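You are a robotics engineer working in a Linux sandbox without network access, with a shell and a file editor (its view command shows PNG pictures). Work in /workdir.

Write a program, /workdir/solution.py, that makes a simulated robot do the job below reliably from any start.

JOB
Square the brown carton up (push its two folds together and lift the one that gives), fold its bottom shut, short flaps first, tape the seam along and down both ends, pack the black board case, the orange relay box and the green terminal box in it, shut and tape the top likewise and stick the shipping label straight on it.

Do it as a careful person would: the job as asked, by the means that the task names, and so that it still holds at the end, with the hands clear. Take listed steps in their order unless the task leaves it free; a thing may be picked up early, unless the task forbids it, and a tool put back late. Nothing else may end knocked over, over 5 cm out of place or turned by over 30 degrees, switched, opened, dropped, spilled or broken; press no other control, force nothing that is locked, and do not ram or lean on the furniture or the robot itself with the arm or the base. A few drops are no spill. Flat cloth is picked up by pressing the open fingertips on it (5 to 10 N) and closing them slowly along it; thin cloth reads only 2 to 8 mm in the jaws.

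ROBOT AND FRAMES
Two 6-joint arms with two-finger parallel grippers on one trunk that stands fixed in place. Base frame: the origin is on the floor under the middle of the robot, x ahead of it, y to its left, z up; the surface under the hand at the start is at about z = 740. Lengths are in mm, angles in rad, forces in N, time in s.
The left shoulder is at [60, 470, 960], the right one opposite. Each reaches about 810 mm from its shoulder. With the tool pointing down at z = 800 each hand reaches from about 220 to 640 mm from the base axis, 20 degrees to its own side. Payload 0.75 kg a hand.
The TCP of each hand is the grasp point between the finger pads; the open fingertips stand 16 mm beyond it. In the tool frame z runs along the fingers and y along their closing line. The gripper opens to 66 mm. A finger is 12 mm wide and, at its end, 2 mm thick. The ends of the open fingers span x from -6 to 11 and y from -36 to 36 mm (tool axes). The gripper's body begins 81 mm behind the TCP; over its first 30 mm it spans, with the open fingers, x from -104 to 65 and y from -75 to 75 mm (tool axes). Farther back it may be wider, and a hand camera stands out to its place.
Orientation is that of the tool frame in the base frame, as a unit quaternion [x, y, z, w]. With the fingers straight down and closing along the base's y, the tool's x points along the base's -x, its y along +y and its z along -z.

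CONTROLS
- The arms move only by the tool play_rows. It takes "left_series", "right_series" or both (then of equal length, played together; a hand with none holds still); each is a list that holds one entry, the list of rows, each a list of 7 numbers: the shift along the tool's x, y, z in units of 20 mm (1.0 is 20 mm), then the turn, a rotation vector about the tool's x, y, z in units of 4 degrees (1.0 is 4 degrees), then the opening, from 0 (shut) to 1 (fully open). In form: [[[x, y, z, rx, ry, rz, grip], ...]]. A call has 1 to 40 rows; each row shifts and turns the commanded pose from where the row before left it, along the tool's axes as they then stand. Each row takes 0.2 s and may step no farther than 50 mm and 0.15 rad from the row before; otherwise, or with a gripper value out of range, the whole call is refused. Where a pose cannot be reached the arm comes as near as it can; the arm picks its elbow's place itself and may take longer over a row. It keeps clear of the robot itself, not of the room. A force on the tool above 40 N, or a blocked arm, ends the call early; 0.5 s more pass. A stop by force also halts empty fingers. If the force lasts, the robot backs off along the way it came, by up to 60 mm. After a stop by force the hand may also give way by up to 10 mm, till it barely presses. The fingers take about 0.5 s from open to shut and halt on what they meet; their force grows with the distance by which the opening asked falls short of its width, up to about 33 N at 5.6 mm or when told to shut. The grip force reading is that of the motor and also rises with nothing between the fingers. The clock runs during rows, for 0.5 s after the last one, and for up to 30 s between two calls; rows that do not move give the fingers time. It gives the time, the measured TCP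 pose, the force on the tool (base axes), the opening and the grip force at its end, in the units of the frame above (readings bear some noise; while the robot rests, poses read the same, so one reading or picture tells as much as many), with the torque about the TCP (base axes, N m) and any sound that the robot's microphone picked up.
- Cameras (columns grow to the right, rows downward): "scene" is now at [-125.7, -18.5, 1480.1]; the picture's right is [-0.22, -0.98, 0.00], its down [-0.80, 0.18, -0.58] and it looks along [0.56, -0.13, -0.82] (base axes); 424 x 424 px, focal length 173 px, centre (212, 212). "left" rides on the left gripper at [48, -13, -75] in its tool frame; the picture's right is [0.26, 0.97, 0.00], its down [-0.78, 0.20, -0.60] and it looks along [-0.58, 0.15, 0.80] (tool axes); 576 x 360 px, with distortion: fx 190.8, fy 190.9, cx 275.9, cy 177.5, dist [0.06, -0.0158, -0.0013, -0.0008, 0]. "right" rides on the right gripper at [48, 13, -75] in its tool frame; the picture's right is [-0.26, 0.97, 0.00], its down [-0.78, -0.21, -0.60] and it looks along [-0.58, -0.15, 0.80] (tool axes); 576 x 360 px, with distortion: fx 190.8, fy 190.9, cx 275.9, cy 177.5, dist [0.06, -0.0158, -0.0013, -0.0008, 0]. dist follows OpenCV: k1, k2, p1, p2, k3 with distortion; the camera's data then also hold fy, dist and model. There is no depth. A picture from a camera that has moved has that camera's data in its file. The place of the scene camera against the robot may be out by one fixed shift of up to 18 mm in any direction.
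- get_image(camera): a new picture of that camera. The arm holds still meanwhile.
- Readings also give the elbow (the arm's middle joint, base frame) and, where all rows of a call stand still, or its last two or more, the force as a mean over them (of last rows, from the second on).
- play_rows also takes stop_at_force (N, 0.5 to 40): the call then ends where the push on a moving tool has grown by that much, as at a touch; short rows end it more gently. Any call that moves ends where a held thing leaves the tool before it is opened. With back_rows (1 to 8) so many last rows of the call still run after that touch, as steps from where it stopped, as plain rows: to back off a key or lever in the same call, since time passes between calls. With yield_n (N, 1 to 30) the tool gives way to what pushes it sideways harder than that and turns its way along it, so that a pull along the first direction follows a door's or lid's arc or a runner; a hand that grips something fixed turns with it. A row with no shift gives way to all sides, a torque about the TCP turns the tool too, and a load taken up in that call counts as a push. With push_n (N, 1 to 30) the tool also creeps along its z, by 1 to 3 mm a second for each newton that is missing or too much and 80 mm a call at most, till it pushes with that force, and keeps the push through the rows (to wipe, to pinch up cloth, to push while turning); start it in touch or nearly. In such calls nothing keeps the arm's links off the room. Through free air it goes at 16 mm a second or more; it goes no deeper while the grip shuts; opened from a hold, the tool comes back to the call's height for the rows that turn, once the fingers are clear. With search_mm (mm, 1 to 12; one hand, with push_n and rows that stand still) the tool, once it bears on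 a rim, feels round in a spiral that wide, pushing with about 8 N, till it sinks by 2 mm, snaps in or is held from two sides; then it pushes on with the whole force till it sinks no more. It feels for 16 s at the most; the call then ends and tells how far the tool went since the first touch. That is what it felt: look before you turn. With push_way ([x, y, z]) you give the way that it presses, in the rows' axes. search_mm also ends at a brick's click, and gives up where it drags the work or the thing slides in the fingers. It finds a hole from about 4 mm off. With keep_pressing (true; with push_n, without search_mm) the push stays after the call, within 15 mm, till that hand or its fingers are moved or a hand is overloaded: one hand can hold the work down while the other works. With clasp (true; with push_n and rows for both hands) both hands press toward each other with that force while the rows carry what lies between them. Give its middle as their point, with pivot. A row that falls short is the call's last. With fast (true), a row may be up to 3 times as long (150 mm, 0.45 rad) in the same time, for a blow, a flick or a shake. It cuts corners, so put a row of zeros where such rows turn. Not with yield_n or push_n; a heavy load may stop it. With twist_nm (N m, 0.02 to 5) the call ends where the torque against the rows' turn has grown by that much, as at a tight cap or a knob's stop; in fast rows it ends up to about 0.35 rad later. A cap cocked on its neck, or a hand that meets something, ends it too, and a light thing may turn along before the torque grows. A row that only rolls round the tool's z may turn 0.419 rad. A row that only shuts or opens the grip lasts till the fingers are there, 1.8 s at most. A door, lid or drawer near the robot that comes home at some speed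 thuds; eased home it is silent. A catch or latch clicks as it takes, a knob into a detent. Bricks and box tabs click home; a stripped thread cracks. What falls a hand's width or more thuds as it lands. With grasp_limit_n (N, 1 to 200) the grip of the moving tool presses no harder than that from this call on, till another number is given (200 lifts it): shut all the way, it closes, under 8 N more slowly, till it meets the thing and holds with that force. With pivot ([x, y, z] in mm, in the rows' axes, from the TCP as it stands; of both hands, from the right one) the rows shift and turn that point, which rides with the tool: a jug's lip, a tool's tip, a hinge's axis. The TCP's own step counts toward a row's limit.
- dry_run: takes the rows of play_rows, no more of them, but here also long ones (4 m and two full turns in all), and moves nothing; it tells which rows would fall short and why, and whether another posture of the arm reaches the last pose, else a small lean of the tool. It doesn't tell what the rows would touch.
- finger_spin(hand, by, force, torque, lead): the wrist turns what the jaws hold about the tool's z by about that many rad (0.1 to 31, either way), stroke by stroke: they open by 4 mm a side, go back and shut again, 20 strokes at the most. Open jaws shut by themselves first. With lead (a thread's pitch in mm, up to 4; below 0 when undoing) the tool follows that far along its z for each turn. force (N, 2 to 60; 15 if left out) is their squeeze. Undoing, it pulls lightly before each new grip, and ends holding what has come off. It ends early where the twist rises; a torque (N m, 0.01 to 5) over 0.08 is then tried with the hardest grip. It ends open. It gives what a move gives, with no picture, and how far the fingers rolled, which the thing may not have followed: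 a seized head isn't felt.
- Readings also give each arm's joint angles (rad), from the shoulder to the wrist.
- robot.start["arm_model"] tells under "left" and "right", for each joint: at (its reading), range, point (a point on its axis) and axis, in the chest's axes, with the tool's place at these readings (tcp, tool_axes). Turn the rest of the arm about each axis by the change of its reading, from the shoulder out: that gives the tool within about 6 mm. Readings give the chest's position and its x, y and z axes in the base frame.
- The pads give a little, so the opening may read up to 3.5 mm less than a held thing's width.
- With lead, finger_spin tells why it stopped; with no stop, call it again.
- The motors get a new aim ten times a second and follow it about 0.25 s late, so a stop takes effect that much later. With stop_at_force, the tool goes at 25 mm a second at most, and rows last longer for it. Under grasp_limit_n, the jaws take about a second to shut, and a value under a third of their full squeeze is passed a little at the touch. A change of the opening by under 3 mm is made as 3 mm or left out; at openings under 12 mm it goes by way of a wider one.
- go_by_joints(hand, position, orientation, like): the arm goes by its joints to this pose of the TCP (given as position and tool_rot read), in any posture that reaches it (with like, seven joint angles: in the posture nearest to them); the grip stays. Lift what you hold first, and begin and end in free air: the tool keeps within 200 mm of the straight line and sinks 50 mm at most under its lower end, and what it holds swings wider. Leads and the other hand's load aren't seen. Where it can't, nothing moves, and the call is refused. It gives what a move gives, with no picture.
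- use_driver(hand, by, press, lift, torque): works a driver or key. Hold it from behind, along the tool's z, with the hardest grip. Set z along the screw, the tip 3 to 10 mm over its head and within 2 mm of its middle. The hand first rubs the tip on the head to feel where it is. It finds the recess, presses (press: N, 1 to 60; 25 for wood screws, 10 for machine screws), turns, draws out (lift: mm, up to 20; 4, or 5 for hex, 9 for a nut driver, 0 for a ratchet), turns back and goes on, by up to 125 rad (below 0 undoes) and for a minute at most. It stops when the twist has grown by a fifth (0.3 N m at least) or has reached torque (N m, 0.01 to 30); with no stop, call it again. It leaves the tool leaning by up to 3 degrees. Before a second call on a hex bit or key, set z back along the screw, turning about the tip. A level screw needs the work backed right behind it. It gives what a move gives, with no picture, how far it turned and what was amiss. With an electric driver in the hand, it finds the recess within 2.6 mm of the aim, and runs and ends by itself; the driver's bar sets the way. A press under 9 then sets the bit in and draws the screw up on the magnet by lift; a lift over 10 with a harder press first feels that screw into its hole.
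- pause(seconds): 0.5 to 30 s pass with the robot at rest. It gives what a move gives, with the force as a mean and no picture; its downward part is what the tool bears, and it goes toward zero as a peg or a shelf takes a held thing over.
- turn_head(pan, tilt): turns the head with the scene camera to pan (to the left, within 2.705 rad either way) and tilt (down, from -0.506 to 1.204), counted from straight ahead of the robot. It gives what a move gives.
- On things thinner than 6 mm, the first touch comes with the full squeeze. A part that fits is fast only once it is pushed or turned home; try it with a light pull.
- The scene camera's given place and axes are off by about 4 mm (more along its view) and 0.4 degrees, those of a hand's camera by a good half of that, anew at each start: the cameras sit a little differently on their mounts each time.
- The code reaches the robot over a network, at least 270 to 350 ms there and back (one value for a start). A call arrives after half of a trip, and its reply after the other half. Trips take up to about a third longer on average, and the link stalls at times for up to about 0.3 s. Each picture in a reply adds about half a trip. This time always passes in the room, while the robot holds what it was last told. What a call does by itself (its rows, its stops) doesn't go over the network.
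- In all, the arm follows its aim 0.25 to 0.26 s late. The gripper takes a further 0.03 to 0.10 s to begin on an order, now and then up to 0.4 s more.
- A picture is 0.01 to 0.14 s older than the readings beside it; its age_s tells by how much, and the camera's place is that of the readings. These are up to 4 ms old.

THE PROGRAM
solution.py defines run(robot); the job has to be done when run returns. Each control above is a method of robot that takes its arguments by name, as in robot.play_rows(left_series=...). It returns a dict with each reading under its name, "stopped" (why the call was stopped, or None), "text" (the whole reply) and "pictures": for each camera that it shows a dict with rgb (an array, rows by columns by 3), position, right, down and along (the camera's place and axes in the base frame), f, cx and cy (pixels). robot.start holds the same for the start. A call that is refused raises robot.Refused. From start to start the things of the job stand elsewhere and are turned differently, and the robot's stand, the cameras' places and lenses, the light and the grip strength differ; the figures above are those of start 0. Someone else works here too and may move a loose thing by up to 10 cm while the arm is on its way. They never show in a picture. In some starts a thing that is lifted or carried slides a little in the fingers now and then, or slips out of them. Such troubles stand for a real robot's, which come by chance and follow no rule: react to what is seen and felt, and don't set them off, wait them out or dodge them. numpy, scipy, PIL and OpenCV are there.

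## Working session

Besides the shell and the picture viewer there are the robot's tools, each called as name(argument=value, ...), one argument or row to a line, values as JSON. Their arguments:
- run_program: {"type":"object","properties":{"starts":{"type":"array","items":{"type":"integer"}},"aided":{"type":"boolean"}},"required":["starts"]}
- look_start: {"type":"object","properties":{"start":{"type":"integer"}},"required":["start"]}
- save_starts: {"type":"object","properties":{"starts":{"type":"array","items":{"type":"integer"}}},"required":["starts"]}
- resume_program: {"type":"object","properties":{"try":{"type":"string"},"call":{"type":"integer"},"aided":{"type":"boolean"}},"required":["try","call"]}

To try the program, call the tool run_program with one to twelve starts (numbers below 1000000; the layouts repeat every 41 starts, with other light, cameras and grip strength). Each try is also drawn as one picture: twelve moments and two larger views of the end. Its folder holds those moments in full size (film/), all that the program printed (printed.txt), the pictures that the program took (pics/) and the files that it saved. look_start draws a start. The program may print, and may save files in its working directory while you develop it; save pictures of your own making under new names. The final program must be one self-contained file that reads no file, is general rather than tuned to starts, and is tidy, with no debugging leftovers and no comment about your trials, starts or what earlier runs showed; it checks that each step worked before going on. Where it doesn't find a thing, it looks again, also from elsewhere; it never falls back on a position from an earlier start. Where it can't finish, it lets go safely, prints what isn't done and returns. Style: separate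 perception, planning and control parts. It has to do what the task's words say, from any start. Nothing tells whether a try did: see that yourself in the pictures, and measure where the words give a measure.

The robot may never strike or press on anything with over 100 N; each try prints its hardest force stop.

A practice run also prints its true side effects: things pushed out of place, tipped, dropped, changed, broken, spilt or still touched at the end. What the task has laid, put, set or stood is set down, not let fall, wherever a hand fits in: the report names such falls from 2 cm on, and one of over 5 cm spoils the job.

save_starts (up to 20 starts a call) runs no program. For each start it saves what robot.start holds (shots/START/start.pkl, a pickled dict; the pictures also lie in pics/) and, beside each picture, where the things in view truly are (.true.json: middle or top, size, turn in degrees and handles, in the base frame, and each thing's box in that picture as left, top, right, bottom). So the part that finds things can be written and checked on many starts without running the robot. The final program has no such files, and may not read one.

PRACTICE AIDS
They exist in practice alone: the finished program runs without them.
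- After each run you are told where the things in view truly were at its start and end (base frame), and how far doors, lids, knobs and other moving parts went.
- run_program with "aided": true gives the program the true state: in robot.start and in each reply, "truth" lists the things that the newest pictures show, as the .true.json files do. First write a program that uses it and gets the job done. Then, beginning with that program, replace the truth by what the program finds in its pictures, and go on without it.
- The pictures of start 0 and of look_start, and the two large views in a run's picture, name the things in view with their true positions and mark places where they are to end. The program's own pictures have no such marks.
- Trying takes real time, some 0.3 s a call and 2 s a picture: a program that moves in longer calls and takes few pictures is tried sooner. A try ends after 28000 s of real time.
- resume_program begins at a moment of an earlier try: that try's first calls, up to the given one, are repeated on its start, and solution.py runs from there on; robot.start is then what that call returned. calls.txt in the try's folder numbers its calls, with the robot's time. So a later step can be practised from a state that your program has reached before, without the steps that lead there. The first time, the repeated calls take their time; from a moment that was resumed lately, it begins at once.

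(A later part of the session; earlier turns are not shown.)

```bash
cd /workdir && cat src/moves.py
```

```text
# ---------------------------------------------------------------- planning: the moves of each step
# A plan is a list of stages, each the arguments of one Rig.move. A first stage is reached through free air.
NO_PUSH = np.zeros(3)
LEVEL = vec(1, 1, 0)
GUN_WEIGHT = 5.5 * Z
SPLAYED = -33                                  # the angle at which the front flap stays once it has been bent out
SLOTS = dict(zip(BOXES, ((-66, -22), (66, 22), (0, 0))))     # where along the carton a box goes, and the hand's lean there


def leaning(toward, degrees):
    """The tool's z when the hand leans that far from upright, toward a side."""
    return -np.cos(np.radians(degrees)) * Z - np.sin(np.radians(degrees)) * toward


def slanting(*leans):
    """The tool's z when the hand leans toward several sides at once, each a side and degrees."""
    return unit(-Z - sum(np.tan(np.radians(degrees)) * toward for toward, degrees in leans))


def fingertips(point, R, pressing=NO_PUSH):
    """The tool pose with the axes R whose fingertips, pressing that way, touch the point."""
    return Pose(point - R @ (vec(2, 0, 16) + vec(6, 2, 0) * np.tanh(4 * pressing @ R)), R)


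def against(waypoints, down, share=1.0):
    """The pushes with which the other hand keeps the carton in place against those of the waypoints."""
    return [-share * LEVEL * push - down * Z for _, push in waypoints]


def plan_dragging(hand, spot, start, end):
    """A hand presses on a spot of the flat carton and draws it along."""
    first, last = (resting(*place) @ spot for place in (start, end))
    home = LEVEL * (SHOULDER[hand] - (first + last) / 2)
    R = axes(leaning(unit(home), np.interp(np.linalg.norm(home), (420, 620), (15, 42))), x=SENSE[hand] * np.cross(home, Z))
    way = [fingertips(resting(*place) @ spot, R, -Z) for place in np.linspace(start, end, 5)]
    return [{hand: (way[0].shifted(70 * Z), 0)}, {hand: [way[0].shifted(14 * Z), way[0], -8 * Z], "pace": 8},
            {hand: way[1:], "pace": 10}, {hand: [NO_PUSH, way[-1].shifted(70 * Z)], "pace": 12}]


def together(plans):
    return [functools.reduce(dict.__or__, stages) for stages in zip(*plans)]


def squared(carton):
    """What squaring makes of a lying carton."""
    return carton.but(place=place_of(resting(*carton.place) @ Pose(np.interp(carton.angle, (15, 75), (40, 0)) * X)), angle=88)


class Squaring:
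    """The parts of squaring a lying carton. It only gives if its folds are pushed together at the height of their creases.

    rise is how much higher than that the right hand has to go."""

    def __init__(self, carton, rise=0.0):
        self.first, self.base, self.rise = carton.angle, resting(*carton.place), rise
        self.along, self.across = self.base.R[:, :2].T

    def fold(self, angle, side):
        shift = np.ptp(np.interp((self.first, angle), (15, 75), (0, 40)))
        return self.base @ (vec(shift + side * LENGTH / 2, 0, BOARD) + (side > 0) * WIDTH * rot(Y, -angle)[:, 0])

    def stop(self, angle, away=0, up=0):
        """The shut left hand on the bench at the left fold."""
        R = axes(leaning(-self.along, 38), x=-self.across)
        return fingertips(self.fold(angle, -1) - (2 + away) * self.along + (up - 2) * Z, R)

    def fork(self, angle, away=0, up=0, lean=30, finger=1):
        """The open right hand with its right fingertip (1) or its left one (-1) at the right fold."""
        R = axes(leaning(self.along, lean), x=-self.across)
        tip = self.fold(angle, 1) + away * self.along + (up + self.rise - 1) * Z
        return fingertips(tip, R).shifted(-finger * np.sign(self.along @ R[:, 1]) * OPEN / 2 * R[:, 1])

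    def feeling(self):
        """Both hands come down beside the folds; those of a flat carton are low enough for both to feel the bench."""
        first, flat = self.first, self.first < 6
        down = (BENCH + 2 - self.fold(first, 1)[2]) * flat
        return [dict(left=(self.stop(first, 13, 70), 0), right=(self.fork(first, 22, 70), OPEN)),
                dict(left=self.stop(first, 10, 12), right=self.fork(first, 13, down + 12), pace=12, settle=1.5),
                dict(left=(self.stop(first, 8), -4 * Z), right=(self.fork(first, 13, down), -6 * Z * flat), pace=4, rest=1)]

    def gripping(self):
        return [dict(right=(self.fork(self.first, 8), NO_PUSH), pace=4, settle=0.8),
                dict(left=(self.stop(self.first), -2 * Z), right=self.fork(self.first), pace=4)] + self.lifting((self.first,))

    def lifting(self, *stretches):
        def stage(angles):
            forces = np.interp(angles, (8, 15, 25, 35, 45, 60), (20, 16, 12, 8, 6, 5))
            downs = np.interp(angles, (8, 15, 60, 88), (-2, 0, 0, 4))
            return dict(left=[(self.stop(a), force * self.along + min(down, 0) * Z) for a, force, down in zip(angles, forces, downs)],
                        right=[(self.fork(a), force * unit(self.fold(a, -1) - self.fold(a, 1)) - max(down, 0) * Z)
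                               for a, force, down in zip(angles, forces, downs)], pace=10)

        return [stage([angle for angle in angles if angle >= self.first]) for angles in stretches if max(angles) >= self.first]

    def opening(self):
        return self.lifting((8,), (15,), (22, 30))

    def giving_up(self):
        return self.lifting((self.first,)) + [
            dict(left=(self.stop(self.first, 10), NO_PUSH), right=(self.fork(self.first, 13), NO_PUSH), pace=6)]

    def finishing(self):
        """Up to square; then the right hand presses on top, the left one leaves, and the carton is bent over and let back."""
        def pressing(angle, down, up=0):
            return self.fork(angle, -64, BOARD + 1 + up, -8, -1), -down * (Z + np.interp(angle, (88, 100), (0.2, 0)) * self.along)

        return self.lifting((35, 45, 60), (75, 88)) + [
            dict(right=[(self.fork(88, lean=3), -4.5 * self.along - 12 * Z), pressing(88, 22)], pace=10),
            dict(left=[(self.stop(88, 10, 3), NO_PUSH), self.stop(88, 50, 8)], right=[pressing(91, 22), pressing(100, 20)], pace=8),
            dict(left=self.stop(88, 130, 200)),
            dict(right=[pressing(*point) for point in ((110, 13), (120, 10), (130, 10), (136, 17))], pace=8, rest=3),
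            dict(right=[pressing(*point) for point in ((135, 6), (120, 4), (105, 1, 3), (90, 0, 12))], pace=8),
            dict(right=self.fork(88, -40, 60, 10, -1))]

    def plan(self):
        return self.feeling() + self.gripping() + self.opening() + self.finishing()


def plan_pinching(carton, along, lean, camera):
    """The right hand takes the back flap by its faces, with its camera above (1) or below (-1)."""
    flap = carton.flap(BACK, carton.upper[BACK])
    z = flap.R @ vec(-np.sin(np.radians(lean)), -np.cos(np.radians(lean)), 0)
    tool = Pose(flap @ vec(along, FLAP - 17, 0) - 16 * z, axes(z, x=camera * flap.R[:, 1]))
    return [dict(right=(tool.shifted(30 * flap.R[:, 1]).backed(20), 30)), dict(right=tool, pace=8, settle=1.5),
            dict(right=0, rest=3, holds=BOARD)]


def standing_poses(carton, goal, shares, lift):
    """The carton's poses on its way from lying to standing on its open top flaps."""
    poses = [carton.pose.toward(goal.pose, share) for share in shares]
    for pose, tilt in zip(poses, np.radians(90 * np.array(shares))):
        pose.p[2] = BENCH + lift + BOTTOM_UP * np.sin(tilt) + (WIDTH / 2 + BOARD) * np.cos(tilt)
    return poses


def plan_standing(carton, goal):
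    pinching = plan_pinching(carton, 25, 52, 1)
    grip = carton.pose.inv() @ pinching[1]["right"]

    def stage(shares, lift, pace):
        return dict(right=[pose @ grip for pose in standing_poses(carton, goal, shares, lift)], pace=pace)

    return pinching + [stage([0], 20, 6), stage(np.linspace(0.1, 0.5, 5), 20, 12), stage(np.linspace(0.6, 1, 5), 20, 12),
                       stage([1], 3, 4) | dict(holds=BOARD)]


def plan_shifting(carton, tool, goal):
    """The right hand, at tool on the back flap, takes the standing carton to the goal."""
    end = goal.pose @ carton.pose.inv() @ tool
    lift = 15 * Z * (carton.stance == BOTTOM_UP)
    return [dict(right=[(tool.shifted(lift), NO_PUSH), end.shifted(lift), end], pace=8, turn=2, holds=BOARD)]


def on_flap(carton, side, fold, out, along, R, share=0.8, outside=1):
    """Fingertips on an upper flap, `out` from its crease, and the push that bends the crease that far."""
    flap = carton.flap(side, fold)
    pressing = outside * flap.R[:, 2]
    moment = share * (350 if side in (LEFT, RIGHT) else 520) * np.clip(outside * fold / 12, 0, 1)
    return fingertips(flap @ vec(along, out, -outside * BOARD / 2), R, pressing), moment / out * pressing


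def from_end(carton, side, lean):
    outward = -carton.wall(side).R[:, 2]
    return axes(leaning(outward, lean), x=outward)


SHORT_FOLDS = (((0, 62, 1), (12, 62, 1), (30, 62, 1)), ((45, 60, 0.8), (60, 58, 0.8)), ((80, 52, 0.7), (97, 49, 0.6)))


def plan_left_flap(held, holder):
    """While the right hand, at holder, has the back flap, the left one straddles it, folds the left flap in and takes the hold over.

    The left flap jams if the carton is sheared or the back flap leans in; so the right hand first pulls the one square and
    the other out. A push farther from the back wall would shear a carton with an open bottom."""
    carton = held.but(place=place_of(held.pose @ Pose(-WIDTH / 2 * np.cos(np.radians(held.angle)) * X)), angle=90)
    lean, inward = (-7, 0) if held.stance == UPRIGHT else (min(held.upper[BACK], 0), 3)
    pulled = carton.flap(BACK, lean) @ held.flap(BACK, held.upper[BACK]).inv() @ holder

    def at(fold, out, share):
        return on_flap(carton, LEFT, fold, out, (WIDTH + BOARD) / 2 - inward, from_end(carton, LEFT, 48), share)

    ways = [[at(*fold) for fold in folds] for folds in SHORT_FOLDS]
    return ([dict(left=(at(-24, 62, 0)[0], 40)), dict(right=(pulled, -4 * Z), pace=4, turn=3)]
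            + [dict(left=way, right=against(way, 4), pace=8, within=20) for way in ways]
            + [dict(left=at(86, 51, 0.35), pace=8), dict(left=0, rest=2, holds=BOARD), dict(right=(30, NO_PUSH), rest=1)])


def sprung(carton):
    """The carton as its upper flaps spring back when the hands leave them."""
    front, right, back, left = carton.upper
    short = 88 if front > 40 else 45
    return carton.but(upper=(min(front, 48), min(right, short), 48 if back > 42 else min(back, 10), min(left, short)))


def leaned_flap(carton, tool, fold):
    """Where a tool that pinches the upright back flap is when that has been folded so far."""
    return carton.flap(BACK, fold) @ carton.flap(BACK, 0).inv() @ tool


def plan_right_flap(carton, holder):
    """The right hand folds the right flap in; the left one, at holder, leans the back flap over both short ones."""
    def at(fold, out, share):
        return on_flap(carton, RIGHT, fold, out, np.interp(fold, (20, 70), (-15, 10)), from_end(carton, RIGHT, 45), share)

    ways = [[at(*fold) for fold in folds] for folds in SHORT_FOLDS]
    return ([dict(right=(at(-22, 62, 0)[0], 0))] + [dict(right=way, left=against(way, 7), pace=8, within=24) for way in ways]
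            + [dict(left=[(leaned_flap(carton, holder, fold), -7 * Z) for fold in (10, 20, 30, 38)], turn=3),
               dict(right=(ways[-1][-1][0].backed(90), NO_PUSH), pace=12)])


def plan_front_flap(carton, holder):
    """The right hand folds the front flap down and keeps it there; the left one makes way, then lets go of the back flap."""
    outward, rightward = -carton.wall(FRONT).R[:, 2], carton.pose.R[:, 0]

    def stage(*folds):
        way = []
        for fold, out, lean, share in folds:
            z = slanting((outward, lean), (rightward, 40))
            way.append(on_flap(carton, FRONT, fold, out, -35, axes(z, y=np.cross(z, rightward)), share))
        return dict(right=way, left=against(way, 7), pace=8)

    ready, upright = stage((-20, 62, 25, 0))["right"][0][0], [leaned_flap(carton, holder, fold) for fold in (-10, -20, -32)]
    splay = SPLAYED * (carton.stance == UPRIGHT)
    return [dict(right=(ready.shifted(splay * (0.2 * Z - 1.3 * outward)), 0)), dict(right=ready, pace=8),
            stage((0, 62, 25, 1), (12, 62, 25, 1), (30, 62, 25, 1), (42, 60, 22, 0.8)), dict(left=upright, turn=3),
            stage((60, 58, 18, 0.8), (75, 55, 12, 0.8), (90, 52, 8, 0.8)),
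            dict(right=-15 * Z, left=NO_PUSH), dict(left=26, rest=1), dict(left=upright[-1].backed(80), pace=12)]


def astride_seam(carton, fold):
    """The open left hand with one fingertip on the back flap; when that is down, the other is on the front flap."""
    flap, out = carton.flap(BACK, fold), np.interp(fold, (20, 45, 70, 90), (60, 55, 48, 42.6))
    R = from_end(carton, LEFT, 45)
    return (Pose(flap @ vec(-55, out, -BOARD / 2) - 34 * carton.pose.R[:, 1] - R @ vec(8, 0, 16), R),
            416 / out * np.clip((fold - 15) / 25, 0, 1) * flap.R[:, 2])


def plan_back_flap(carton):
    """The left hand folds the back flap down and holds both long flaps."""
    ready = astride_seam(carton, min(5, carton.upper[BACK] - 10))[0]
    ways = [[astride_seam(carton, fold) for fold in folds] for folds in ((20, 35, 50), (65, 80, 90))]
    return ([dict(left=(ready.shifted(40 * Z), OPEN)), dict(left=ready, pace=10, within=9), dict(left=ready, settle=1.5)]
            + [dict(left=way, right=against(way, 15, 0.5), pace=8) for way in ways] + [dict(left=-22 * Z, right=-5 * Z)])


def plan_holding(carton):
    """The left hand presses both long flaps down, which have been folded before."""
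    tool = astride_seam(carton, 90)[0]
    return [dict(left=(tool.shifted(85 * Z), OPEN)), dict(left=(tool.shifted(25 * Z), -12 * Z), pace=6),
            dict(left=(tool, -22 * Z), pace=6)]


def plan_steadying(carton, side):
    """The shut left hand presses on the shut carton, at its back beside the tape gun's way or at its front beside the label."""
    spot, heading, lean, force = ((-75, 58), -40, 60, 21) if side == BACK else ((-95, -45), 0, 45, 12)
    R = axes(leaning(carton.pose.R @ rot(Z, heading) @ -X, lean), x=-Z)
    tool = fingertips(carton.top @ vec(*spot, 0), R, -Z)
    return [dict(left=(tool.shifted(30 * Z), 0)), dict(left=tool, pace=6), dict(left=-force * Z)]


def gun_raised(gun, roll, pitch=0, yaw=0):
    """The gun rolled up on the edge of its side plate, then raised and swung about its nose."""
    return gun.turned(rot(Z, yaw) @ rot(gun.R[:, 1], pitch) @ rot(gun.R[:, 0], roll), gun @ vec(141, -62, 0))


def plan_gun_grasp(gun, roll, grip=GUN_GRIP):
    tool = gun @ grip
    tool = tool.turned(rot(gun.R[:, 0], roll), tool.p).shifted(0.3 * max(roll - 6, 0) * Z)
    return [dict(right=(tool.backed(70), 42)), dict(right=tool.backed(8), pace=10, settle=1.5), dict(right=tool, pace=5),
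            dict(right=0, rest=3, holds=22)]


def plan_gun_sliding(gun, goal):
    grasp = plan_gun_grasp(gun, 0, GUN_GRIP @ Pose(R=rot(Z, 180)))
    end = goal @ gun.inv() @ grasp[2]["right"]
    return grasp + [dict(right=(end, 2 * Z), pace=8, turn=2, holds=22), dict(right=(42, NO_PUSH), rest=2),
                    dict(right=end.backed(70), pace=12)]


def gun_over(roller, way, pitch):
    """The gun on edge with its roller at that point, going that way; its nose points back (0), down (90) or ahead (180)."""
    nose = leaning(way, 90 - pitch)
    R = np.column_stack([nose, np.cross(np.cross(Z, way), nose), np.cross(Z, way)])
    return Pose(roller - R @ ROLLER, R)


def roller_at(carton, grip, s, z, pitch, push=(0, 0), lead=0):
    """The waypoint for the roller s along the seam, leftward, and z above it; lead makes up for the grip's give."""
    way = -carton.pose.R[:, 0]
    tool = gun_over(carton.top.p + s * way + z * Z, way, pitch) @ grip
    return tool.turned(rot(np.cross(Z, way), -lead), tool.p), GUN_WEIGHT + push[0] * way + push[1] * Z


def plan_gun_lifting(gun, carton):
    """The gun would pivot in the fingers by its weight; so its nose stays on the bench till it stands on edge and hangs steeply."""
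    raising = [gun_raised(gun, *angles) @ GUN_GRIP for angles in ((20,), (45,), (60,), (68, 12, -20), (78, 28, -40))]
    carrying = [roller_at(carton, GUN_GRIP, *point) for point in ((-220, 10, 100), (-150, 60, 95))]
    return [dict(right=[(tool, 3 * Z) for tool in raising], turn=4),
            dict(right=[(raising[-1].shifted(40 * Z), GUN_WEIGHT)] + carrying, holds=22)]


def plan_gun_laying(gun, carton, roll):
    """The way back from above the carton, to lay the gun down at its place."""
    raising, carrying = (stage["right"][::-1] for stage in plan_gun_lifting(gun, carton))
    tool = gun @ GUN_GRIP
    tool = tool.turned(rot(gun.R[:, 0], roll), tool.p).shifted(0.7 * roll * Z)
    return [dict(right=carrying, holds=22), dict(right=raising[0], pace=5), dict(right=raising[1:] + [(tool, NO_PUSH)], turn=4),
            dict(right=42, rest=2), dict(right=tool.backed(70), pace=12)]


def plan_rolling(carton, grip, legs, rise=0.0):
    """Take the roller through some lists of points, raised by so much, while the left hand holds the carton down and against it."""
    ways = [[roller_at(carton, grip, s, z + rise, *rest) for s, z, *rest in leg] for leg in legs]
    return [dict(right=way, left=against(way, 21), pace=6, turn=3, holds=22) for way in ways]


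def tape_strokes():
    """The roller's strokes, each as its way there through the air and its legs; the last way takes it off over the blade.

    The fingers can hold the gun only on its way down an end. So one strip goes from the top down the right end,
    and the other overlaps it along the whole seam and goes down the left end. The stroke that has no way goes on
    from the one before, once the left hand has made room for it."""
    def down(way, *points):
        z, pitch = points[0]
        first, *rest = [(124 * way, z, pitch, (-8 * way, -3.4), -2 * way) for z, pitch in points]
        return [[(138 * way, z + 2, pitch), (127 * way, z + 2, pitch), first], rest[:2], rest[2:]]

    def along(start, end, pitch, lead):
        way = np.sign(end - start)
        return [[(start, 22, pitch), (start, 13, pitch, (0, -3), lead / 2), (start, 10, pitch, (0, -12), lead)],
                *([(s, 10, 84 + 20 * way, (1.5 + 4.5 * way, -12))] for s in np.linspace(start + 14 * way, end, int(abs(end - start) / 40) + 2))]

    return [([(-50, 40, 76), (-50, 22, 76)], along(-50, -88, 76, 0)),
            ([(-92, 20, 68), (-125, 20, 100), (-136, 5, 130), (-138, -9, 142)], down(-1, (-11, 142), (-17, 142), (-32, 142), (-45, 142))),
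            ([(-136, -40, 142), (-136, 5, 125), (-128, 24, 110), (-104, 22, 98)], along(-104, 5, 98, -2)),
            ([], along(-9, 100, 98, -2)),
            ([(102, 20, 100), (125, 20, 70), (136, 5, 40), (138, -13, 22)], down(1, (-15, 22), (-21, 22), (-32, 24), (-47, 27))),
            ([(135, -44, 40), (190, -48, 70), (240, -40, 88), (200, 50, 80), (100, 70, 85)], [])]


def turning_pose(carton, goal, share, lift):
    """The carton on its way over: the axes that it has when upright."""
    tilt, flip = np.radians(180 * share), Pose(R=rot(X, 180))
    pose = (carton.pose @ flip).toward(goal.pose @ flip, min(1, 2.5 * share)) @ Pose(R=rot(X, 180 * share))
    pose.p[2] = BENCH + lift + (BOTTOM_UP if share < 0.5 else UPRIGHT) * abs(np.cos(tilt)) + (WIDTH / 2 + BOARD) * np.sin(tilt)
    return pose


def plan_turning(carton, goal):
    """Clasp the carton by its ends, lift it and turn it over."""
    def stage(shares, lift, push=10, gap=0, opening=OPEN, **manner):
        for hand in HANDS:
            manner[hand] = []
            for share in shares:
                hold = turning_pose(carton, goal, share, lift) @ Pose(12 * Z, rot(X, 20 * (hand == "left")))
                inward, tilt = -SENSE[hand] * hold.R[:, 0], np.radians(14 * (2 * share - 1))
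                R = axes(np.cos(tilt) * inward - np.sin(tilt) * hold.R[:, 2], x=-hold.R[:, 2])
                manner[hand].append((fingertips(hold.p - (LENGTH / 2 + BOARD + gap) * inward, R, inward), opening, push * inward))
        return manner

    return ([stage([0], 25, 0, 30), stage([0], 0, 0, 15, settle=1.5), stage([0], 0, 0, pace=6), stage([0], 0), stage([0], 15, pace=6)]
            + [stage(shares, 15, pace=10, turn=3) for shares in np.linspace(0.05, 1, 20).reshape(4, 5)]
            + [stage([1], 1, pace=4), stage([1], 1, 0), stage([1], 25, 0, 30, pace=8), stage([1], 90, 0, 40)])


def plan_splaying(carton):
    """While the right hand holds the back flap, the left one bends the front flap out, which makes room for packing."""
    inward = carton.wall(FRONT).R[:, 2]
    R = axes(slanting((inward, 5), (-carton.pose.R[:, 0], 46)), x=-inward)

    def way(*folds):
        return [on_flap(carton, FRONT, fold, 62, 45, R, share, -1) for fold, share in folds]

    ready = way((0, 0))[0][0].shifted(18 * inward)
    ways = [way((0, 1), (-12, 1), (-24, 1)), way((-36, 1), (-48, 1)), way((-60, 1)), way((-50, 0.4), (-35, 0), (-15, 0))]
    return ([dict(left=(ready.shifted(40 * Z), 0)), dict(left=ready, pace=10)]
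            + [dict(left=points, right=against(points, 6), pace=6) for points in ways]
            + [dict(left=ways[-1][-1][0].shifted(50 * Z), right=NO_PUSH)])


def box_grip(end, lean, camera, offset, height=10):
    """The tool's pose on a box: leaning toward an end, its camera on that side (1) or the other, offset away from that end."""
    return fingertips(vec(-end * offset, 0, height), axes(leaning(end * X, lean), x=camera * end * X))


def packing_grip(box, end):
    return box_grip(end, 22, 1, box.size[0] / 2 - 16, 12)


def plan_picking(hand, box, pose, grip):
    tool = pose @ grip
    return [{hand: (tool.shifted(65 * Z), OPEN)}, {hand: tool.shifted(28 * Z), "pace": 10, "settle": 1.5},
            {hand: tool, "pace": 6, "within": 7}, {hand: 0, "rest": 2, "holds": box.size[1]},
            {hand: (tool.shifted(50 * Z), 1.5 * Z), "pace": 10, "holds": box.size[1]}]


def plan_placing(hand, box, pose, grip):
    tool = pose @ grip
    return [{hand: tool.shifted(50 * Z)}, {hand: tool.shifted(12 * Z), "pace": 10, "settle": 1.5, "holds": box.size[1]},
            {hand: tool, "pace": 4}, {hand: (OPEN, NO_PUSH), "rest": 2}, {hand: tool.shifted(65 * Z)}]


def in_carton(carton, box, grip, x, lean, lift):
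    """The pose of a box that lies across the carton, x along it and rolled by lean, with the fingers near the front wall."""
    pose = Pose((0, box.size[0] / 2 - 63, 0), rot(Z, 90 * np.sign(grip.R[0, 0])))
    pose = pose.turned(rot(Y, -lean), pose @ grip @ vec(2, 0, 16))
    lowest = points_on(placed(pose, box.hull))[:, 2].min()
    return carton.pose @ pose.shifted(vec(x, 0, lift - lowest + SUNK + BOARD / 2 - HEIGHT / 2))


def plan_packing(carton, box, grip):
    (x, lean), width = SLOTS[box.name], box.size[1]
    above, inside, *down = (in_carton(carton, box, grip, share * x, tilt * lean, lift) @ grip
                            for share, tilt, lift in ((0, 0, 190), (0, 0, 45), (0.5, 0.8, 25), (1, 1, 10), (1, 1, 2)))
    return [dict(right=(above, 1.5 * Z)), dict(right=inside, pace=10, holds=width), dict(right=down[:2], pace=6, turn=3),
            dict(right=down[2], pace=4), dict(right=(width + 12, NO_PUSH), rest=3), dict(right=down[2].backed(28), pace=6),
            dict(right=[inside, above], pace=12)]


def label_grip(pitch, turn):
    """The tool's pose on the label's end, fingers above and below; the hand comes from turn degrees to the left."""
    R = rot(Y, pitch) @ rot(Z, -turn) @ axes(X, x=Y)
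    return fingertips(vec(14 - LABEL.size[0] / 2, 0, 0), R)


def plan_label_taking(feeder, turn):
    label = feeder @ LABEL_ON_FEEDER
    tool, out = label @ label_grip(15, turn), -label.R[:, 0]
    return [dict(left=(tool.backed(45), 24)), dict(left=tool.backed(20), pace=8, settle=1.5), dict(left=tool, pace=6),
            dict(left=0, rest=3), dict(left=tool.shifted(40 * out + 12 * Z), pace=5),
            dict(left=[tool.shifted(70 * out + 55 * Z), tool.shifted(70 * out + 110 * Z)], pace=8)]


def label_goal(carton):
    return carton.top @ Pose(30 * Y)


def over_label(label, s, z, opening, force=0):
    """The right hand's fingertips z above the laid label and s along it."""
    return fingertips(label @ vec(s, 0, z), axes(leaning(label.R[:, 0], 35), x=label.R[:, 0])), opening, -force * Z


def plan_label_laying(label, turn):
    """The left hand lays the label from its drooping end on; the right one holds it while the left one slips out."""
    def held(s, z, pitch):
        return (label @ label_grip(pitch, turn)).shifted(label.R @ vec(s, 0, z))

    return ([dict(left=held(14, 75, 15), right=over_label(label, 105, 55, 50))]
            + [dict(left=held(*point), pace=5) for point in ((13, 48, 15), (7, 30, 18), (2, 15, 21), (0, 3, 23))]
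            + [dict(right=[over_label(label, 40, 20, 50), over_label(label, 40, 0, 50), over_label(label, 40, 0, 50, 6)], pace=6),
               dict(right=[over_label(label, 40, 8, 50), over_label(label, 5, 12, 50), over_label(label, 5, 0, 50, 6)], pace=6),
               dict(left=(held(0, 9, 23), 12), rest=2), dict(left=held(0, 11, 23).shifted(-35 * label.R[:, 0]), pace=4),
               dict(left=held(-80, 60, 23)), dict(right=over_label(label, 5, 25, 50))])


def plan_label_pressing(label):
    """The right hand draws its fingertips over the whole label."""
    strokes = [dict(right=[over_label(label, -52, 12, opening), over_label(label, -52, 0, opening, 6),
                           over_label(label, 52, 0, opening, 6), over_label(label, 52, 12, opening)], pace=8) for opening in (64, 36, 10)]
    return [dict(right=over_label(label, 5, 25, 50))] + strokes + [dict(right=over_label(label, 80, 70, OPEN))]
```

```bash
cd /workdir && cat src/hands.py src/eyes.py src/carton.py
```

```text
# ---------------------------------------------------------------- control: moving through the room
LOW_THINGS = block((200, -1500, 600), (1100, 600, BENCH + 60))          # what may lie on the bench unseen
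FAR_THINGS = block((600, -1500, 600), (1100, 600, BENCH + 270))         # and stand at its back


class Hands:
    """Takes the arms through plans, and through free air to where those begin."""

    def __init__(self, rig, world):
        self.rig, self.world, self.arms = rig, world, rig.arms

    def obstacles(self, hand):
        other = self.arms["left" if hand == "right" else "right"]
        return (FURNITURE + [LOW_THINGS, self.world.map.leaflet if self.world.map else FAR_THINGS] + self.world.blocks()
                + arm_blocks(other.hand, other.goal, other.gap) + self.world.load(other.hand, other.target))

    def travel(self, hand, q, margin=25, rest=0):
        arm, blocks = self.arms[hand], self.obstacles(hand)
        skin = np.vstack([hand_points(arm.gap)] + [points_on([item]) for item in self.world.load(hand, Pose())])
        if arm.goal[4] * q[4] < 0:
            self.rig.swing(hand, find_route(hand, arm.goal, hub(arm.goal), skin, blocks, margin))
            self.rig.jump(hand, hub(q))
        self.rig.swing(hand, find_route(hand, arm.goal, q, skin, blocks, margin), rest)

    def park(self, *hands):
        for arm in map(self.arms.get, hands):
            if not np.allclose(arm.goal, PARK, atol=0.1):
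                self.travel(arm.hand, PARK, 40)
            if not arm.exact:
                self.rig.jump(arm.hand, PARK + 0.05 * np.eye(6)[4])

    def approach(self, plan, hands=HANDS):
        """Bring the hands to where a plan begins, in postures that last through it."""
        hands = [hand for hand in hands if course(plan[:1], hand)]
        for hand in hands:
            path, room = follow_plan(hand, plan, self.arms[hand].goal[4] * (hand in self.world.loads))
            opening = course(plan, hand)[0][1]
            if room <= 0:
                raise Trouble(f"the {hand} arm cannot reach all the way")
            if hand not in self.world.loads and opening != self.arms[hand].opening:
                self.rig.move(**{hand: opening})
            self.travel(hand, path[0])
        self.rig.settle(*hands)

    def perform(self, plan):
        for stage in plan:
            self.rig.move(**stage)

    def run(self, plan):
        self.approach(plan)
        self.perform(plan[1:])

    def point_camera(self, hand, points, eye):
        """Show some points to a free hand's camera, from near that eye; whether that can be done."""
        q = viewpoint(hand, self.arms[hand].goal, points, eye, self.obstacles(hand))
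        if q is not None:
            self.rig.move(**{hand: OPEN})
            self.travel(hand, q, rest=1)
        return q is not None

    def back_off(self, hand, mm=60):
        """Stop pushing, open the fingers a little if they hold something, and draw the hand back."""
        arm = self.arms[hand]
        if arm.gap > arm.opening + 1:
            self.rig.move(**{hand: (arm.gap + 27, NO_PUSH)}, rest=1)
        self.world.loads.pop(hand, None)
        ways = ([arm.pose.backed(15 * share), arm.pose.backed(mm * share).shifted(mm * (1 - share) * Z)] for share in (1, 0.5, 0))
        way, _ = choose(ways, lambda way: joint_room(solve_arm(hand, way[-1], arm.goal)), 0.02)
        self.rig.move(**{hand: [(way[0], NO_PUSH), way[1]]}, pace=10)
# ---------------------------------------------------------------- control: looking
class Eyes:
    """Takes pictures and keeps what is known of the bench up to date with them."""

    def __init__(self, rig, world):
        self.rig, self.world = rig, world

    def seeing(self, view, *wanted):
        """The view, knowing that the arms and all known things but the wanted ones may stand in its way."""
        view = copy.copy(view)
        view.hidden = self.world.blocks(*wanted)
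        for hand, arm in self.rig.arms.items():
            view.hidden += finger_blocks(arm.pose, arm.gap) if hand == view.camera else arm_blocks(hand, arm.q, arm.gap)
            view.hidden += self.world.load(hand, arm.pose, *wanted)
        return view

    def views(self, cameras, *wanted):
        return [self.seeing(self.rig.look(camera), *wanted) for camera in cameras]

    def flat_carton(self, view):
        """Search a view of the whole bench for the flat carton."""
        carton, likeness = search_carton(self.seeing(view, Carton), Carton(np.zeros(3)), *WHOLE_BENCH, np.arange(-180, 0, 8.0))
        if likeness > 0.55:
            self.world.carton = carton
        return likeness > 0.55

    def calibrate(self, views):
        """Learn the joints' zeros and the cameras' mounts and colours from views of the flat carton, and which way round it lies."""
        parts, flat, agreements = calibrate(views, self.world.carton)
        close = [view for view in views if view.camera != "scene"]
        if slot_darkness(close, other_way_round(flat)) > slot_darkness(close, flat):
            parts, flat, agreements = calibrate(views, other_way_round(flat))
        if np.percentile(agreements, 15) < 0.5:
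            raise Trouble("the views of the flat carton do not agree")
        for camera, (zero, self.rig.mounts[camera]) in parts.items():
            self.rig.gains[camera] = self.rig.gains[camera] * white_balance([view for view in views if view.camera == camera], flat)
            if camera in HANDS:
                self.rig.arms[camera].calibrate(zero)
        self.world.carton = flat

    def bench(self):
        self.world.map = BenchMap(*self.views(["scene"]), points_on(self.world.blocks(Carton)))

    def carton(self, view, guesses, give=5.0):
        """Find the carton in a view, near one of the states that it may be in; the first is the likeliest."""
        view = self.seeing(view, Carton)

        def fits():
            first, *others = (fit_carton([view], guess, give) for guess in guesses)
            yield max([first] + [fit for fit in others if fit[1] > first[1] + 0.04], key=lambda fit: fit[1])
            for guess in guesses:
                start, _ = search_carton(view, guess, guess.place[:2], NEARBY, guess.place[2] + np.arange(-48, 49, 8))
                yield fit_carton([view], start, give)

        (carton, _), agree = choose(fits(), lambda fit: fit[1], 0.72)
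        if agree > 0.58:
            self.world.carton = carton
        return agree > 0.58

    def thing(self, view, *shapes):
        """Find a thing, in the likest of these shapes, on the bench in a view: near where it was, else anywhere."""
        view, places, bench = self.seeing(view, *shapes), self.world.places, self.world.map
        regions = [(places[shape].p[:2], NEARBY) for shape in shapes if shape in places] + BENCH_PARTS
        finds = (max(((*search_thing(view, shape, *region), shape) for shape in shapes), key=lambda find: find[1]) for region in regions)
        found, likeness = choose((find for find in finds if not bench or bench.free(find[0].p[None]) > -10), lambda find: find[1], 0.82)
        if likeness > 0.75:
            pose, _, shape = found
            fitted, agree = fit_thing([view], shape, pose)
            for other in shapes:
                places.pop(other, None)
            places[shape] = fitted if agree > 0.5 else pose
        return likeness > 0.75

    def closely(self, shape, hand):
        """Whether a hand's camera shows a thing about where it was; it is then known more exactly."""
        pose, agree = fit_thing(self.views([hand], shape), shape, self.world.places[shape])
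        if agree > 0.45:
            self.world.places[shape] = pose
        return agree > 0.45

    def gun_grip(self):
        """The right tool's pose on the gun in its fingers."""
        own = self.rig.look("right").coarse()
        grip, agree = fit_gun_grip(self.views(["scene", "left"], GUN) + [own], self.rig.arms["right"].pose, self.world.loads["right"][1])
        if agree > 0.35:
            self.world.loads["right"] = GUN, grip
        return self.world.loads["right"][1]

    def share(self, camera, points, paint, *wanted):
        return share_of(*self.views([camera], *wanted), points, paint)
# ---------------------------------------------------------------- models: the carton
BENCH = 740.0                                  # height of the bench top
LENGTH, WIDTH, HEIGHT, BOARD, FLAP = 220.0, 150.0, 96.0, 3.2, 76.0
SUNK = 3.6                                     # a short flap's crease lies that much below a long flap's
FRONT, RIGHT, BACK, LEFT = range(4)
LYING, BOTTOM_UP, UPRIGHT = 0.0, HEIGHT / 2 + FLAP, (HEIGHT + BOARD) / 2       # standing, its middle is that high
OPEN_FLAPS, SHUT_FLAPS = (0.0,) * 4, (90.0,) * 4
WALL_AXES = np.column_stack([-X, Z, Y])


def resting(x, y, turn):
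    return Pose((x, y, BENCH), rot(Z, turn))


def place_of(pose):
    """x, y and turn of a pose."""
    return vec(*pose.p[:2], np.degrees(np.arctan2(pose.R[1, 0], pose.R[0, 0])))


@dataclasses.dataclass
class Carton:
    """The carton. Its pose lies in its middle: x to the right wall, y to the back wall, z to the upper flaps.

    Lying, it rests on its front wall, whose middle is the place, and its bottom flaps are the upper ones.
    angle is that of the front left corner. A flap's angle is 0 when open and 90 when shut."""
    place: np.ndarray
    stance: float = LYING
    angle: float = 2.0
    upper: tuple = OPEN_FLAPS

    def __post_init__(self):
        self.pose = resting(*self.place) @ Pose(self.stance * Z)
        if self.stance == LYING:
            self.pose = self.pose @ Pose(BOARD * Z, rot(X, 90)) @ Pose(WIDTH / 2 * rot(Z, self.angle)[:, 0])
        self.top = self.pose @ Pose(UPRIGHT * Z)

    def but(self, **changes):
        return dataclasses.replace(self, **changes)

    def wall(self, side):
        """The middle of a wall: x along its creases, y to its upper flap, z inward."""
        middle = WIDTH / 2 * rot(Z, self.angle)[:, 0] if side in (FRONT, BACK) else LENGTH / 2 * X
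        heading = 180 * (side // 2) + self.angle * (side % 2)
        return self.pose @ Pose(middle if side in (RIGHT, BACK) else -middle, rot(Z, heading) @ WALL_AXES) @ Pose(-BOARD / 2 * Z)

    def flap(self, side, fold, end=1):
        """The middle of the crease of an upper flap (end 1) or a lower one (-1), with the wall's axes folded along."""
        return self.wall(side) @ Pose(end * (HEIGHT / 2 - SUNK * (side % 2)) * Y, rot(X, end * fold))

    def blocks(self):
        """The twelve panels: wall, upper flap and lower flap of each side."""
        blocks = []
        for side, span in enumerate((LENGTH, WIDTH) * 2):
            blocks.append((self.wall(side), vec(span / 2, HEIGHT / 2 - SUNK * (side % 2), BOARD / 2)))
            for end, fold in ((1, self.upper[side]), (-1, 90 * (self.stance == UPRIGHT))):
                blocks.append((self.flap(side, fold, end) @ Pose(end * FLAP / 2 * Y), vec(span / 2 - 3, FLAP / 2, BOARD / 2)))
        return blocks

    def painted(self):
        return {"card": self.blocks()}
```

```bash
cd /workdir && cat src/layout.py
```

```text
# ---------------------------------------------------------------- planning: where things go
# Places (x, y, turn) at which both arms work best; the nearest one that this bench has room for is taken.
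FLAT_SPOT, WORK_SPOT, PACK_SPOT = vec(405, -130, -68), vec(385, -160, -65), vec(385, -255, -110)
SHARED_SPOT, GUN_SPOT = vec(335, -35, 155), vec(460, -600, 0)
TURNING_SHIFT = vec(0, -50, 0)
ROOM_FOR_BOXES = 420                           # the bench that is wanted left of the flat carton's place
GUN_POINTS = GUN_GRIP.inv() @ points_on(GUN.hull)


def around(place, xs, ys, turns, best=np.zeros(3)):
    """Places on a lattice of steps from this one, those nearest to the best step first."""
    steps = lattice(xs, ys, turns)
    return place + steps[np.argsort(np.linalg.norm((steps - best) * vec(1, 1, 2), axis=1), kind="stable")]


def low(*clouds):
    """Those points that are low enough to meet a thing on the bench."""
    cloud = np.vstack(clouds)
    return cloud[cloud[:, 2] < BENCH + 110]


def room_for(shape, pose, cloud):
    return distances(cloud, placed(pose, shape.hull)).min()


def squaring_sweep(flat, work):
    lying, standing = squared(flat), Carton(work, BOTTOM_UP, 88)
    body = lying.pose.inv() @ points_on(lying.blocks())
    return low(sweep(Squaring(flat).plan()), points_on(flat.blocks()),
               *(pose @ body for pose in standing_poses(lying, standing, np.linspace(0, 1, 6), 0)))


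def shifting_sweep(carton, start, end):
    return low(*(points_on(carton.but(place=place).blocks()) for place in np.linspace(start, end, 9)))


def turned_over(carton):
    return Carton(carton.place + TURNING_SHIFT, UPRIGHT, 90)


def turning_sweep(carton):
    goal = turned_over(carton)
    body = goal.pose.inv() @ points_on(goal.blocks())
    return low(sweep(plan_turning(carton, goal)), *(turning_pose(carton, goal, share, 0) @ body for share in np.linspace(0, 1, 13)))


def plan_folding(carton):
    """The folding of the first three flaps, all of which the left hand has to reach without letting go."""
    plan = [dict(left=stage.get("left")) for stage in plan_left_flap(carton, Pose())]
    for planner in (plan_right_flap, plan_front_flap):
        plan += [dict(left=stage.get("left")) for stage in planner(carton, course(plan, "left")[-1][0])]
    return plan


def plan_taping(carton):
    return plan_rolling(carton, GUN_GRIP, [leg for way, legs in tape_strokes() for leg in [way] + legs])


def choose_pinch(carton, goal, wanted):
    """How to take the back flap to bring the standing carton to the goal: as wanted, if the arm can."""
    def merit(pinch):
        plan = plan_pinching(carton, *pinch)
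        return ease_of(plan + plan_shifting(carton, plan[1]["right"], goal))

    return choose([wanted, *itertools.product((25, 70, -30), (45, 25, 8, -25), (1, -1))], merit, 0.03)[0]


def choose_gun_roll(gun, carton):
    """How far the hand has to lean to take the gun, so that its wrist lasts through the taping; and the arm's ease then."""
    return choose((6, 9, 12, 15), lambda roll: ease_of(plan_gun_grasp(gun, roll) + plan_gun_lifting(gun, carton)), 0.1)


def choose_label_turn(feeder, carton, blocks):
    """From how far to the left the hand had best take the label; and its room then."""
    def merit(turn):
        taking = plan_label_taking(feeder, turn)
        path, room = follow_plan("left", taking + plan_label_laying(label_goal(carton), turn))
        yield 200 * room
        if room > 0:
            yield min(clearances("left", path[0], hand_points(24), blocks).min(), distances(sweep(taking), blocks).min())

    return choose((0, 20, 35, -15), merit, 25)


def grasp_merit(hand, tool, blocks):
    """How well a hand can take or leave a box at this pose: above 0 it can."""
    path, room = follow(hand, [tool.shifted(65 * Z), tool])
    if room < 0.08:
        return -1.0
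    clear = min(clearances(hand, path[-1], hand_points(OPEN), blocks).min(), clearances(hand, path[-1], PALM_POINTS, FURNITURE).min())
    return min(100 * room, 2 * clear - 6, np.degrees(path[-1][2]) - 45, 25) + 15 * (-tool.R[2, 2] - 1) - 5 * (path[-1][4] < 0)


def headroom(box, pose, blocks):
    """How near a box comes to the blocks when it is lifted."""
    return distances(pose.shifted(60 * Z) @ points_on(box.hull, 15), blocks).min()


def good_picks(hand, box, pose, blocks):
    """The best few grips with which a hand can take a box at this pose and lift it, each as (merit, hand, grip)."""
    if headroom(box, pose, blocks) < 2:
        return []
    grips = [(box_grip(end, lean, camera, -share * box.size[0]), 12 * share)
             for end, lean, camera, share in itertools.product((1, -1), (15, 25, 35, 45), (1, -1), (0, 0.15, 0.3))]
    picks = [(grasp_merit(hand, pose @ grip, blocks) - cost, hand, grip) for grip, cost in grips]
    return sorted((pick for pick in picks if pick[0] > 0), key=lambda pick: -pick[0])[:7]


def pick_merit(box, pose, blocks):
    return max((pick[0] for hand in HANDS for pick in good_picks(hand, box, pose, blocks)), default=0)


def choose_packing_grip(box, pose, blocks):
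    """The grip for packing a box, and its merit; at best the hand leans away from the robot, as it does in the carton."""
    away = 1 if pose.R[0, 0] > 0 else -1
    return choose((packing_grip(box, end) for end in (away, -away)), lambda grip: grasp_merit("right", pose @ grip, blocks), 15)


class Layout:
    """Where the carton is squared, worked on and packed on this bench, where the gun rests, and the room that all this takes."""

    def __init__(self, world):
        self.world = world
        self.fixed = placed(world.places[FEEDER], FEEDER.hull) + [world.map.leaflet]
        narrow = np.clip(ROOM_FOR_BOXES + FLAT_SPOT[1] - world.map.left, 0, 60)
        self.work, _ = choose(around(WORK_SPOT, (-40, 40, 9), (-30, 20, 6), (-6, 6, 3), -narrow / 3 * Y), self.work_merits, 15)
        self.flat, _ = choose(around(FLAT_SPOT, (-45, 45, 7), (-80, 20, 6), (-8, 8, 5), -narrow * Y), self.flat_merits, 15)
        self.pack, _ = choose(around(PACK_SPOT, (-20, 50, 8), (0, 0, 1), (0, 0, 1)), self.pack_merits, 15)
        upright = Carton(self.work, UPRIGHT, 90)
        self.taken = low(squaring_sweep(Carton(self.flat), self.work), turning_sweep(Carton(self.work, BOTTOM_UP, 90, SHUT_FLAPS)),
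                         shifting_sweep(upright, self.work, self.pack))

    def footing(self, carton, overhang):
        """15 for a carton that overhangs the bench by that much, and more for less."""
        base = points_on(carton.blocks())
        return 15 + overhang + self.world.map.free(base[base[:, 2] < BENCH + 10]).min()

    def work_merits(self, place):
        bottom_up, shut = Carton(place, BOTTOM_UP, 90, SHUT_FLAPS), Carton(place, UPRIGHT, 90, SHUT_FLAPS)
        yield self.footing(shut, 35)
        yield from (14 + 200 * ease_of(plan_folding(carton)) for carton in (bottom_up, shut))
        for carton in (bottom_up, shut):
            yield from (5 + 50 * ease_of(plan) for plan in (plan_back_flap(carton), plan_steadying(carton, BACK)))
        turning = plan_turning(bottom_up, turned_over(bottom_up))
        yield from (200 * ease_of(turning), 10 + distances(sweep(turning), FURNITURE[1:]).min())
        yield distances(low(turning_sweep(bottom_up), sweep(plan_taping(shut), GUN_POINTS)), self.fixed).min()
        yield choose_label_turn(self.world.places[FEEDER], shut, shut.blocks())[1]

    def flat_merits(self, place):
        flat = Carton(place)
        yield self.footing(flat, 65)
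        yield distances(points_on(flat.blocks()), self.fixed).min()
        yield 6 + 150 * ease_of(plan_standing(squared(flat), Carton(self.work, BOTTOM_UP, 88)))
        yield distances(squaring_sweep(flat, self.work), self.fixed).min()
        yield 150 * ease_of(Squaring(flat).plan())

    def pack_merits(self, place):
        carton = Carton(place, UPRIGHT, 90)
        yield self.footing(carton, 25)
        yield distances(shifting_sweep(carton, self.work, place), self.fixed).min()

    def suits(self, flat):
        """Whether the flat carton can be squared where it lies."""
        return ((np.abs(flat.place - self.flat) < (45, 35, 12)).all()
                and min(self.flat_merits(flat.place)) > min(15, *self.flat_merits(self.flat)) - 7)

    def stroke(self, flat, end):
        """The plan that drags the flat carton to the end, with both hands if it has to turn; None if there is none."""
        boxes, turned = self.world.blocks(Carton, GUN), flat.pose.gap(end.pose)[1] > 1

        def holds(hand):
            for spot in lattice((-90, 240, 7), (-95, 95, 5), (7, 7, 1)):
                plan = plan_dragging(hand, spot, flat.place, end.place)
                ends = np.array([resting(*carton.place) @ spot for carton in (flat, end)])
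                path, room = follow_plan(hand, plan)
                if room > 0.06 and min(q[2] for q in path) > 0.8 and self.world.map.free(ends).min() > 15:
                    cloud = sweep(plan)
                    if distances(cloud, self.fixed).min() > 8:
                        yield plan, ends, 150 * (distances(cloud, boxes).min() < 12) + 600 * max(0, 0.15 - room, 1 - path[0][2])

        def merit(group):
            ends, cost = np.array([ends for _, ends, _ in group]), sum(cost for *_, cost in group)
            apart = (ends[0] - ends[-1])[:, 1].min()
            return apart - np.linalg.norm(ends[:, 0].mean(0) - flat.pose.p) - cost if apart > 110 or not turned else -np.inf

        before, meanwhile = (distances(shifting_sweep(flat, flat.place, c.place), self.fixed).min() for c in (flat, end))
        if meanwhile > min(before - 2, 5) and (turned or flat.pose.gap(end.pose)[0] > 8):
            options = [list(holds(hand)) for hand in HANDS]
            group, _ = choose(itertools.product(*options) if turned else zip(sum(options, [])), merit, np.inf)
            return group and together([plan for plan, *_ in group])

    def choose_drag(self, flat):
        """The next stroke that brings the flat carton nearer to its place, as a plan; and the carton after it."""
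        home, turn = Carton(self.flat).pose.p, np.clip(wrap(self.flat[2] - flat.place[2]), -45, 45)
        shared = home + (-100 - self.flat[1]) * Y          # both hands reach it there

        def moved(middle, degrees=0):
            shift = LEVEL * (middle - flat.pose.p)
            return flat.but(place=place_of(resting(*flat.place).turned(rot(Z, degrees), flat.pose.p).shifted(shift)))

        def turns(middle):
            return (moved(goal, share * turn) for share in (1, 0.5) for goal in (home, shared, (home + middle) / 2, middle))

        ends = [moved(home), moved((home + flat.pose.p) / 2)]
        if not self.suits(ends[0]):
            stops = (moved(middle) for middle in around(shared, (-60, 20, 5), (-180, 0, 7), (0, 0, 1)))
            ends = itertools.chain(turns(flat.pose.p), (stop for stop in stops if self.stroke(flat, stop)
                                                        and any(self.stroke(stop, end) for end in turns(stop.pose.p))))
        for end in itertools.chain(ends, [moved(flat.pose.p + (home - flat.pose.p) * X)]):
            if plan := self.stroke(flat, end):
                return plan, end
        raise Trouble("no hand can drag the flat carton")

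    def choose_gun_rest(self, gun, cloud):
        """A place for the gun, out of a cloud of points, from which it can be worked: where it lies, if that will do."""
        carton, others = Carton(self.work, BOTTOM_UP, 90, SHUT_FLAPS), self.world.blocks(GUN) + self.fixed

        def merit(pose):
            hull = placed(pose, GUN.hull)
            room = min(distances(cloud, hull).min() + (3 if pose is gun else -3), self.world.map.free(points_on(hull)).min() + 15)
            if room < 0 or pose is gun:
                return min(room, 200 * choose_gun_roll(pose, carton)[1])
            way = np.vstack([step @ points_on(GUN.hull) for step in between(gun, pose, 30, 10)])
            return min(room, 200 * choose_gun_roll(pose, carton)[1], distances(way, others).min() + 15)

        places = around(GUN_SPOT, (-40, 60, 6), (-60, 80, 8), (-10, 10, 3))
        return choose([gun] + [resting(*place) for place in places], merit, 15)[0]

    def choose_nudge(self, box):
        """A stroke that drags a box, which no hand can take, to where one can; and the box's pose after it."""
        pose, blocks = self.world.places[box], self.world.blocks(box) + self.fixed
        start, hull = place_of(pose), points_on(box.hull)

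        def merit(option):
            hand, end, spot = option
            way = np.vstack([resting(*place) @ hull for place in np.linspace(start, end, 8)])
            yield 8 + 4 * (distances(way, blocks).min() - min(distances(pose @ hull, blocks).min(), 10))
            yield 18 + self.world.map.free(resting(*end) @ hull).min()
            plan = plan_dragging(hand, spot, start, end)
            path, room = follow_plan(hand, plan)
            yield min(100 * room, np.degrees(path[0][2]) - 35) if room > 0 else -1
            yield min(distances(sweep(plan), blocks).min(), clearances(hand, path[0], PALM_POINTS, blocks).min())
            yield pick_merit(box, resting(*end), blocks)

        options = itertools.product(around(start, (-160, 60, 12), (-140, 140, 15), (0, 0, 1)), HANDS,
                                    box.size * lattice((-0.25, 0.25, 3), (0, 0, 1), (1, 1, 1))[[1, 0, 2]])
        (hand, end, spot), most = choose(((hand, end, spot) for end, hand, spot in options), merit, 7.5)
        if most <= 0:
            raise Trouble(f"no hand can take the {box.name}")
        return plan_dragging(hand, spot, start, end), resting(*end)

    def choose_move(self, box, places, wanted):
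        """A hand, a grip and a goal for moving a box to the first free one of the places that is wanted; None if there is none."""
        pose, blocks = self.world.places[box], self.world.blocks(box) + self.fixed
        picks = sorted(good_picks("left", box, pose, blocks) + good_picks("right", box, pose, blocks), key=lambda pick: -pick[0])
        later = self.world.blocks(box, Carton) + self.fixed + Carton(self.pack, UPRIGHT, 90).blocks()

        def leaves_room(goal):
            """Whether the box at the goal, and those next to it, can be taken again."""
            hull = placed(goal, box.hull)
            return pick_merit(box, goal, later) > 3 and all(
                pick_merit(other, at, self.world.blocks(box, other) + hull) > 0 for other, at in self.world.places.items()
                if isinstance(other, Box) and other is not box and room_for(other, at, points_on(hull)) < 45)

        def options():
            for place in places:
                goal = resting(*place)
                points = goal @ points_on(box.hull)
                if (self.world.map.free(points).min() > -12 and distances(points, blocks).min() > 12
                        and headroom(box, goal, blocks) > 12 and wanted(goal) and leaves_room(goal)):
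                    yield from ((merit, hand, grip, goal @ Pose(R=rot(Z, turn))) for merit, hand, grip in picks for turn in (0, 180))

        best, merit = choose(options(), lambda o: min(o[0], grasp_merit(o[1], o[3] @ o[2], blocks)), min(12, picks[0][0]))
        return best[1:] if merit > 0 else None

    def choose_handing(self, box):
        """A move that takes a box to where the right hand can take it for packing, and the left one can reach."""
        blocks = self.world.blocks(box) + self.fixed
        return self.choose_move(box, around(SHARED_SPOT, (-30, 90, 9), (-60, 60, 9), (-40, 40, 5)),
                                lambda goal: choose_packing_grip(box, goal, blocks)[1] > 10)

    def choose_parking(self, box, cloud):
        """A move that takes a box out of a cloud of points, for good if it can; or else to where the left hand can take it on."""
        pose, whole = self.world.places[box], np.vstack([cloud, self.taken])
        places = lattice((280, 620, 18), (-470, 370, 43), (0, 150, 6))
        places = places[np.argsort(np.linalg.norm(places[:, :2] - pose.p[:2], axis=1), kind="stable")]
        return (self.choose_move(box, places, lambda goal: room_for(box, goal, whole) > 18)
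                or self.choose_move(box, places, lambda goal: room_for(box, goal, cloud) > 18)
                or (None if good_picks("left", box, pose, self.world.blocks(box)) else self.choose_handing(box)))
```

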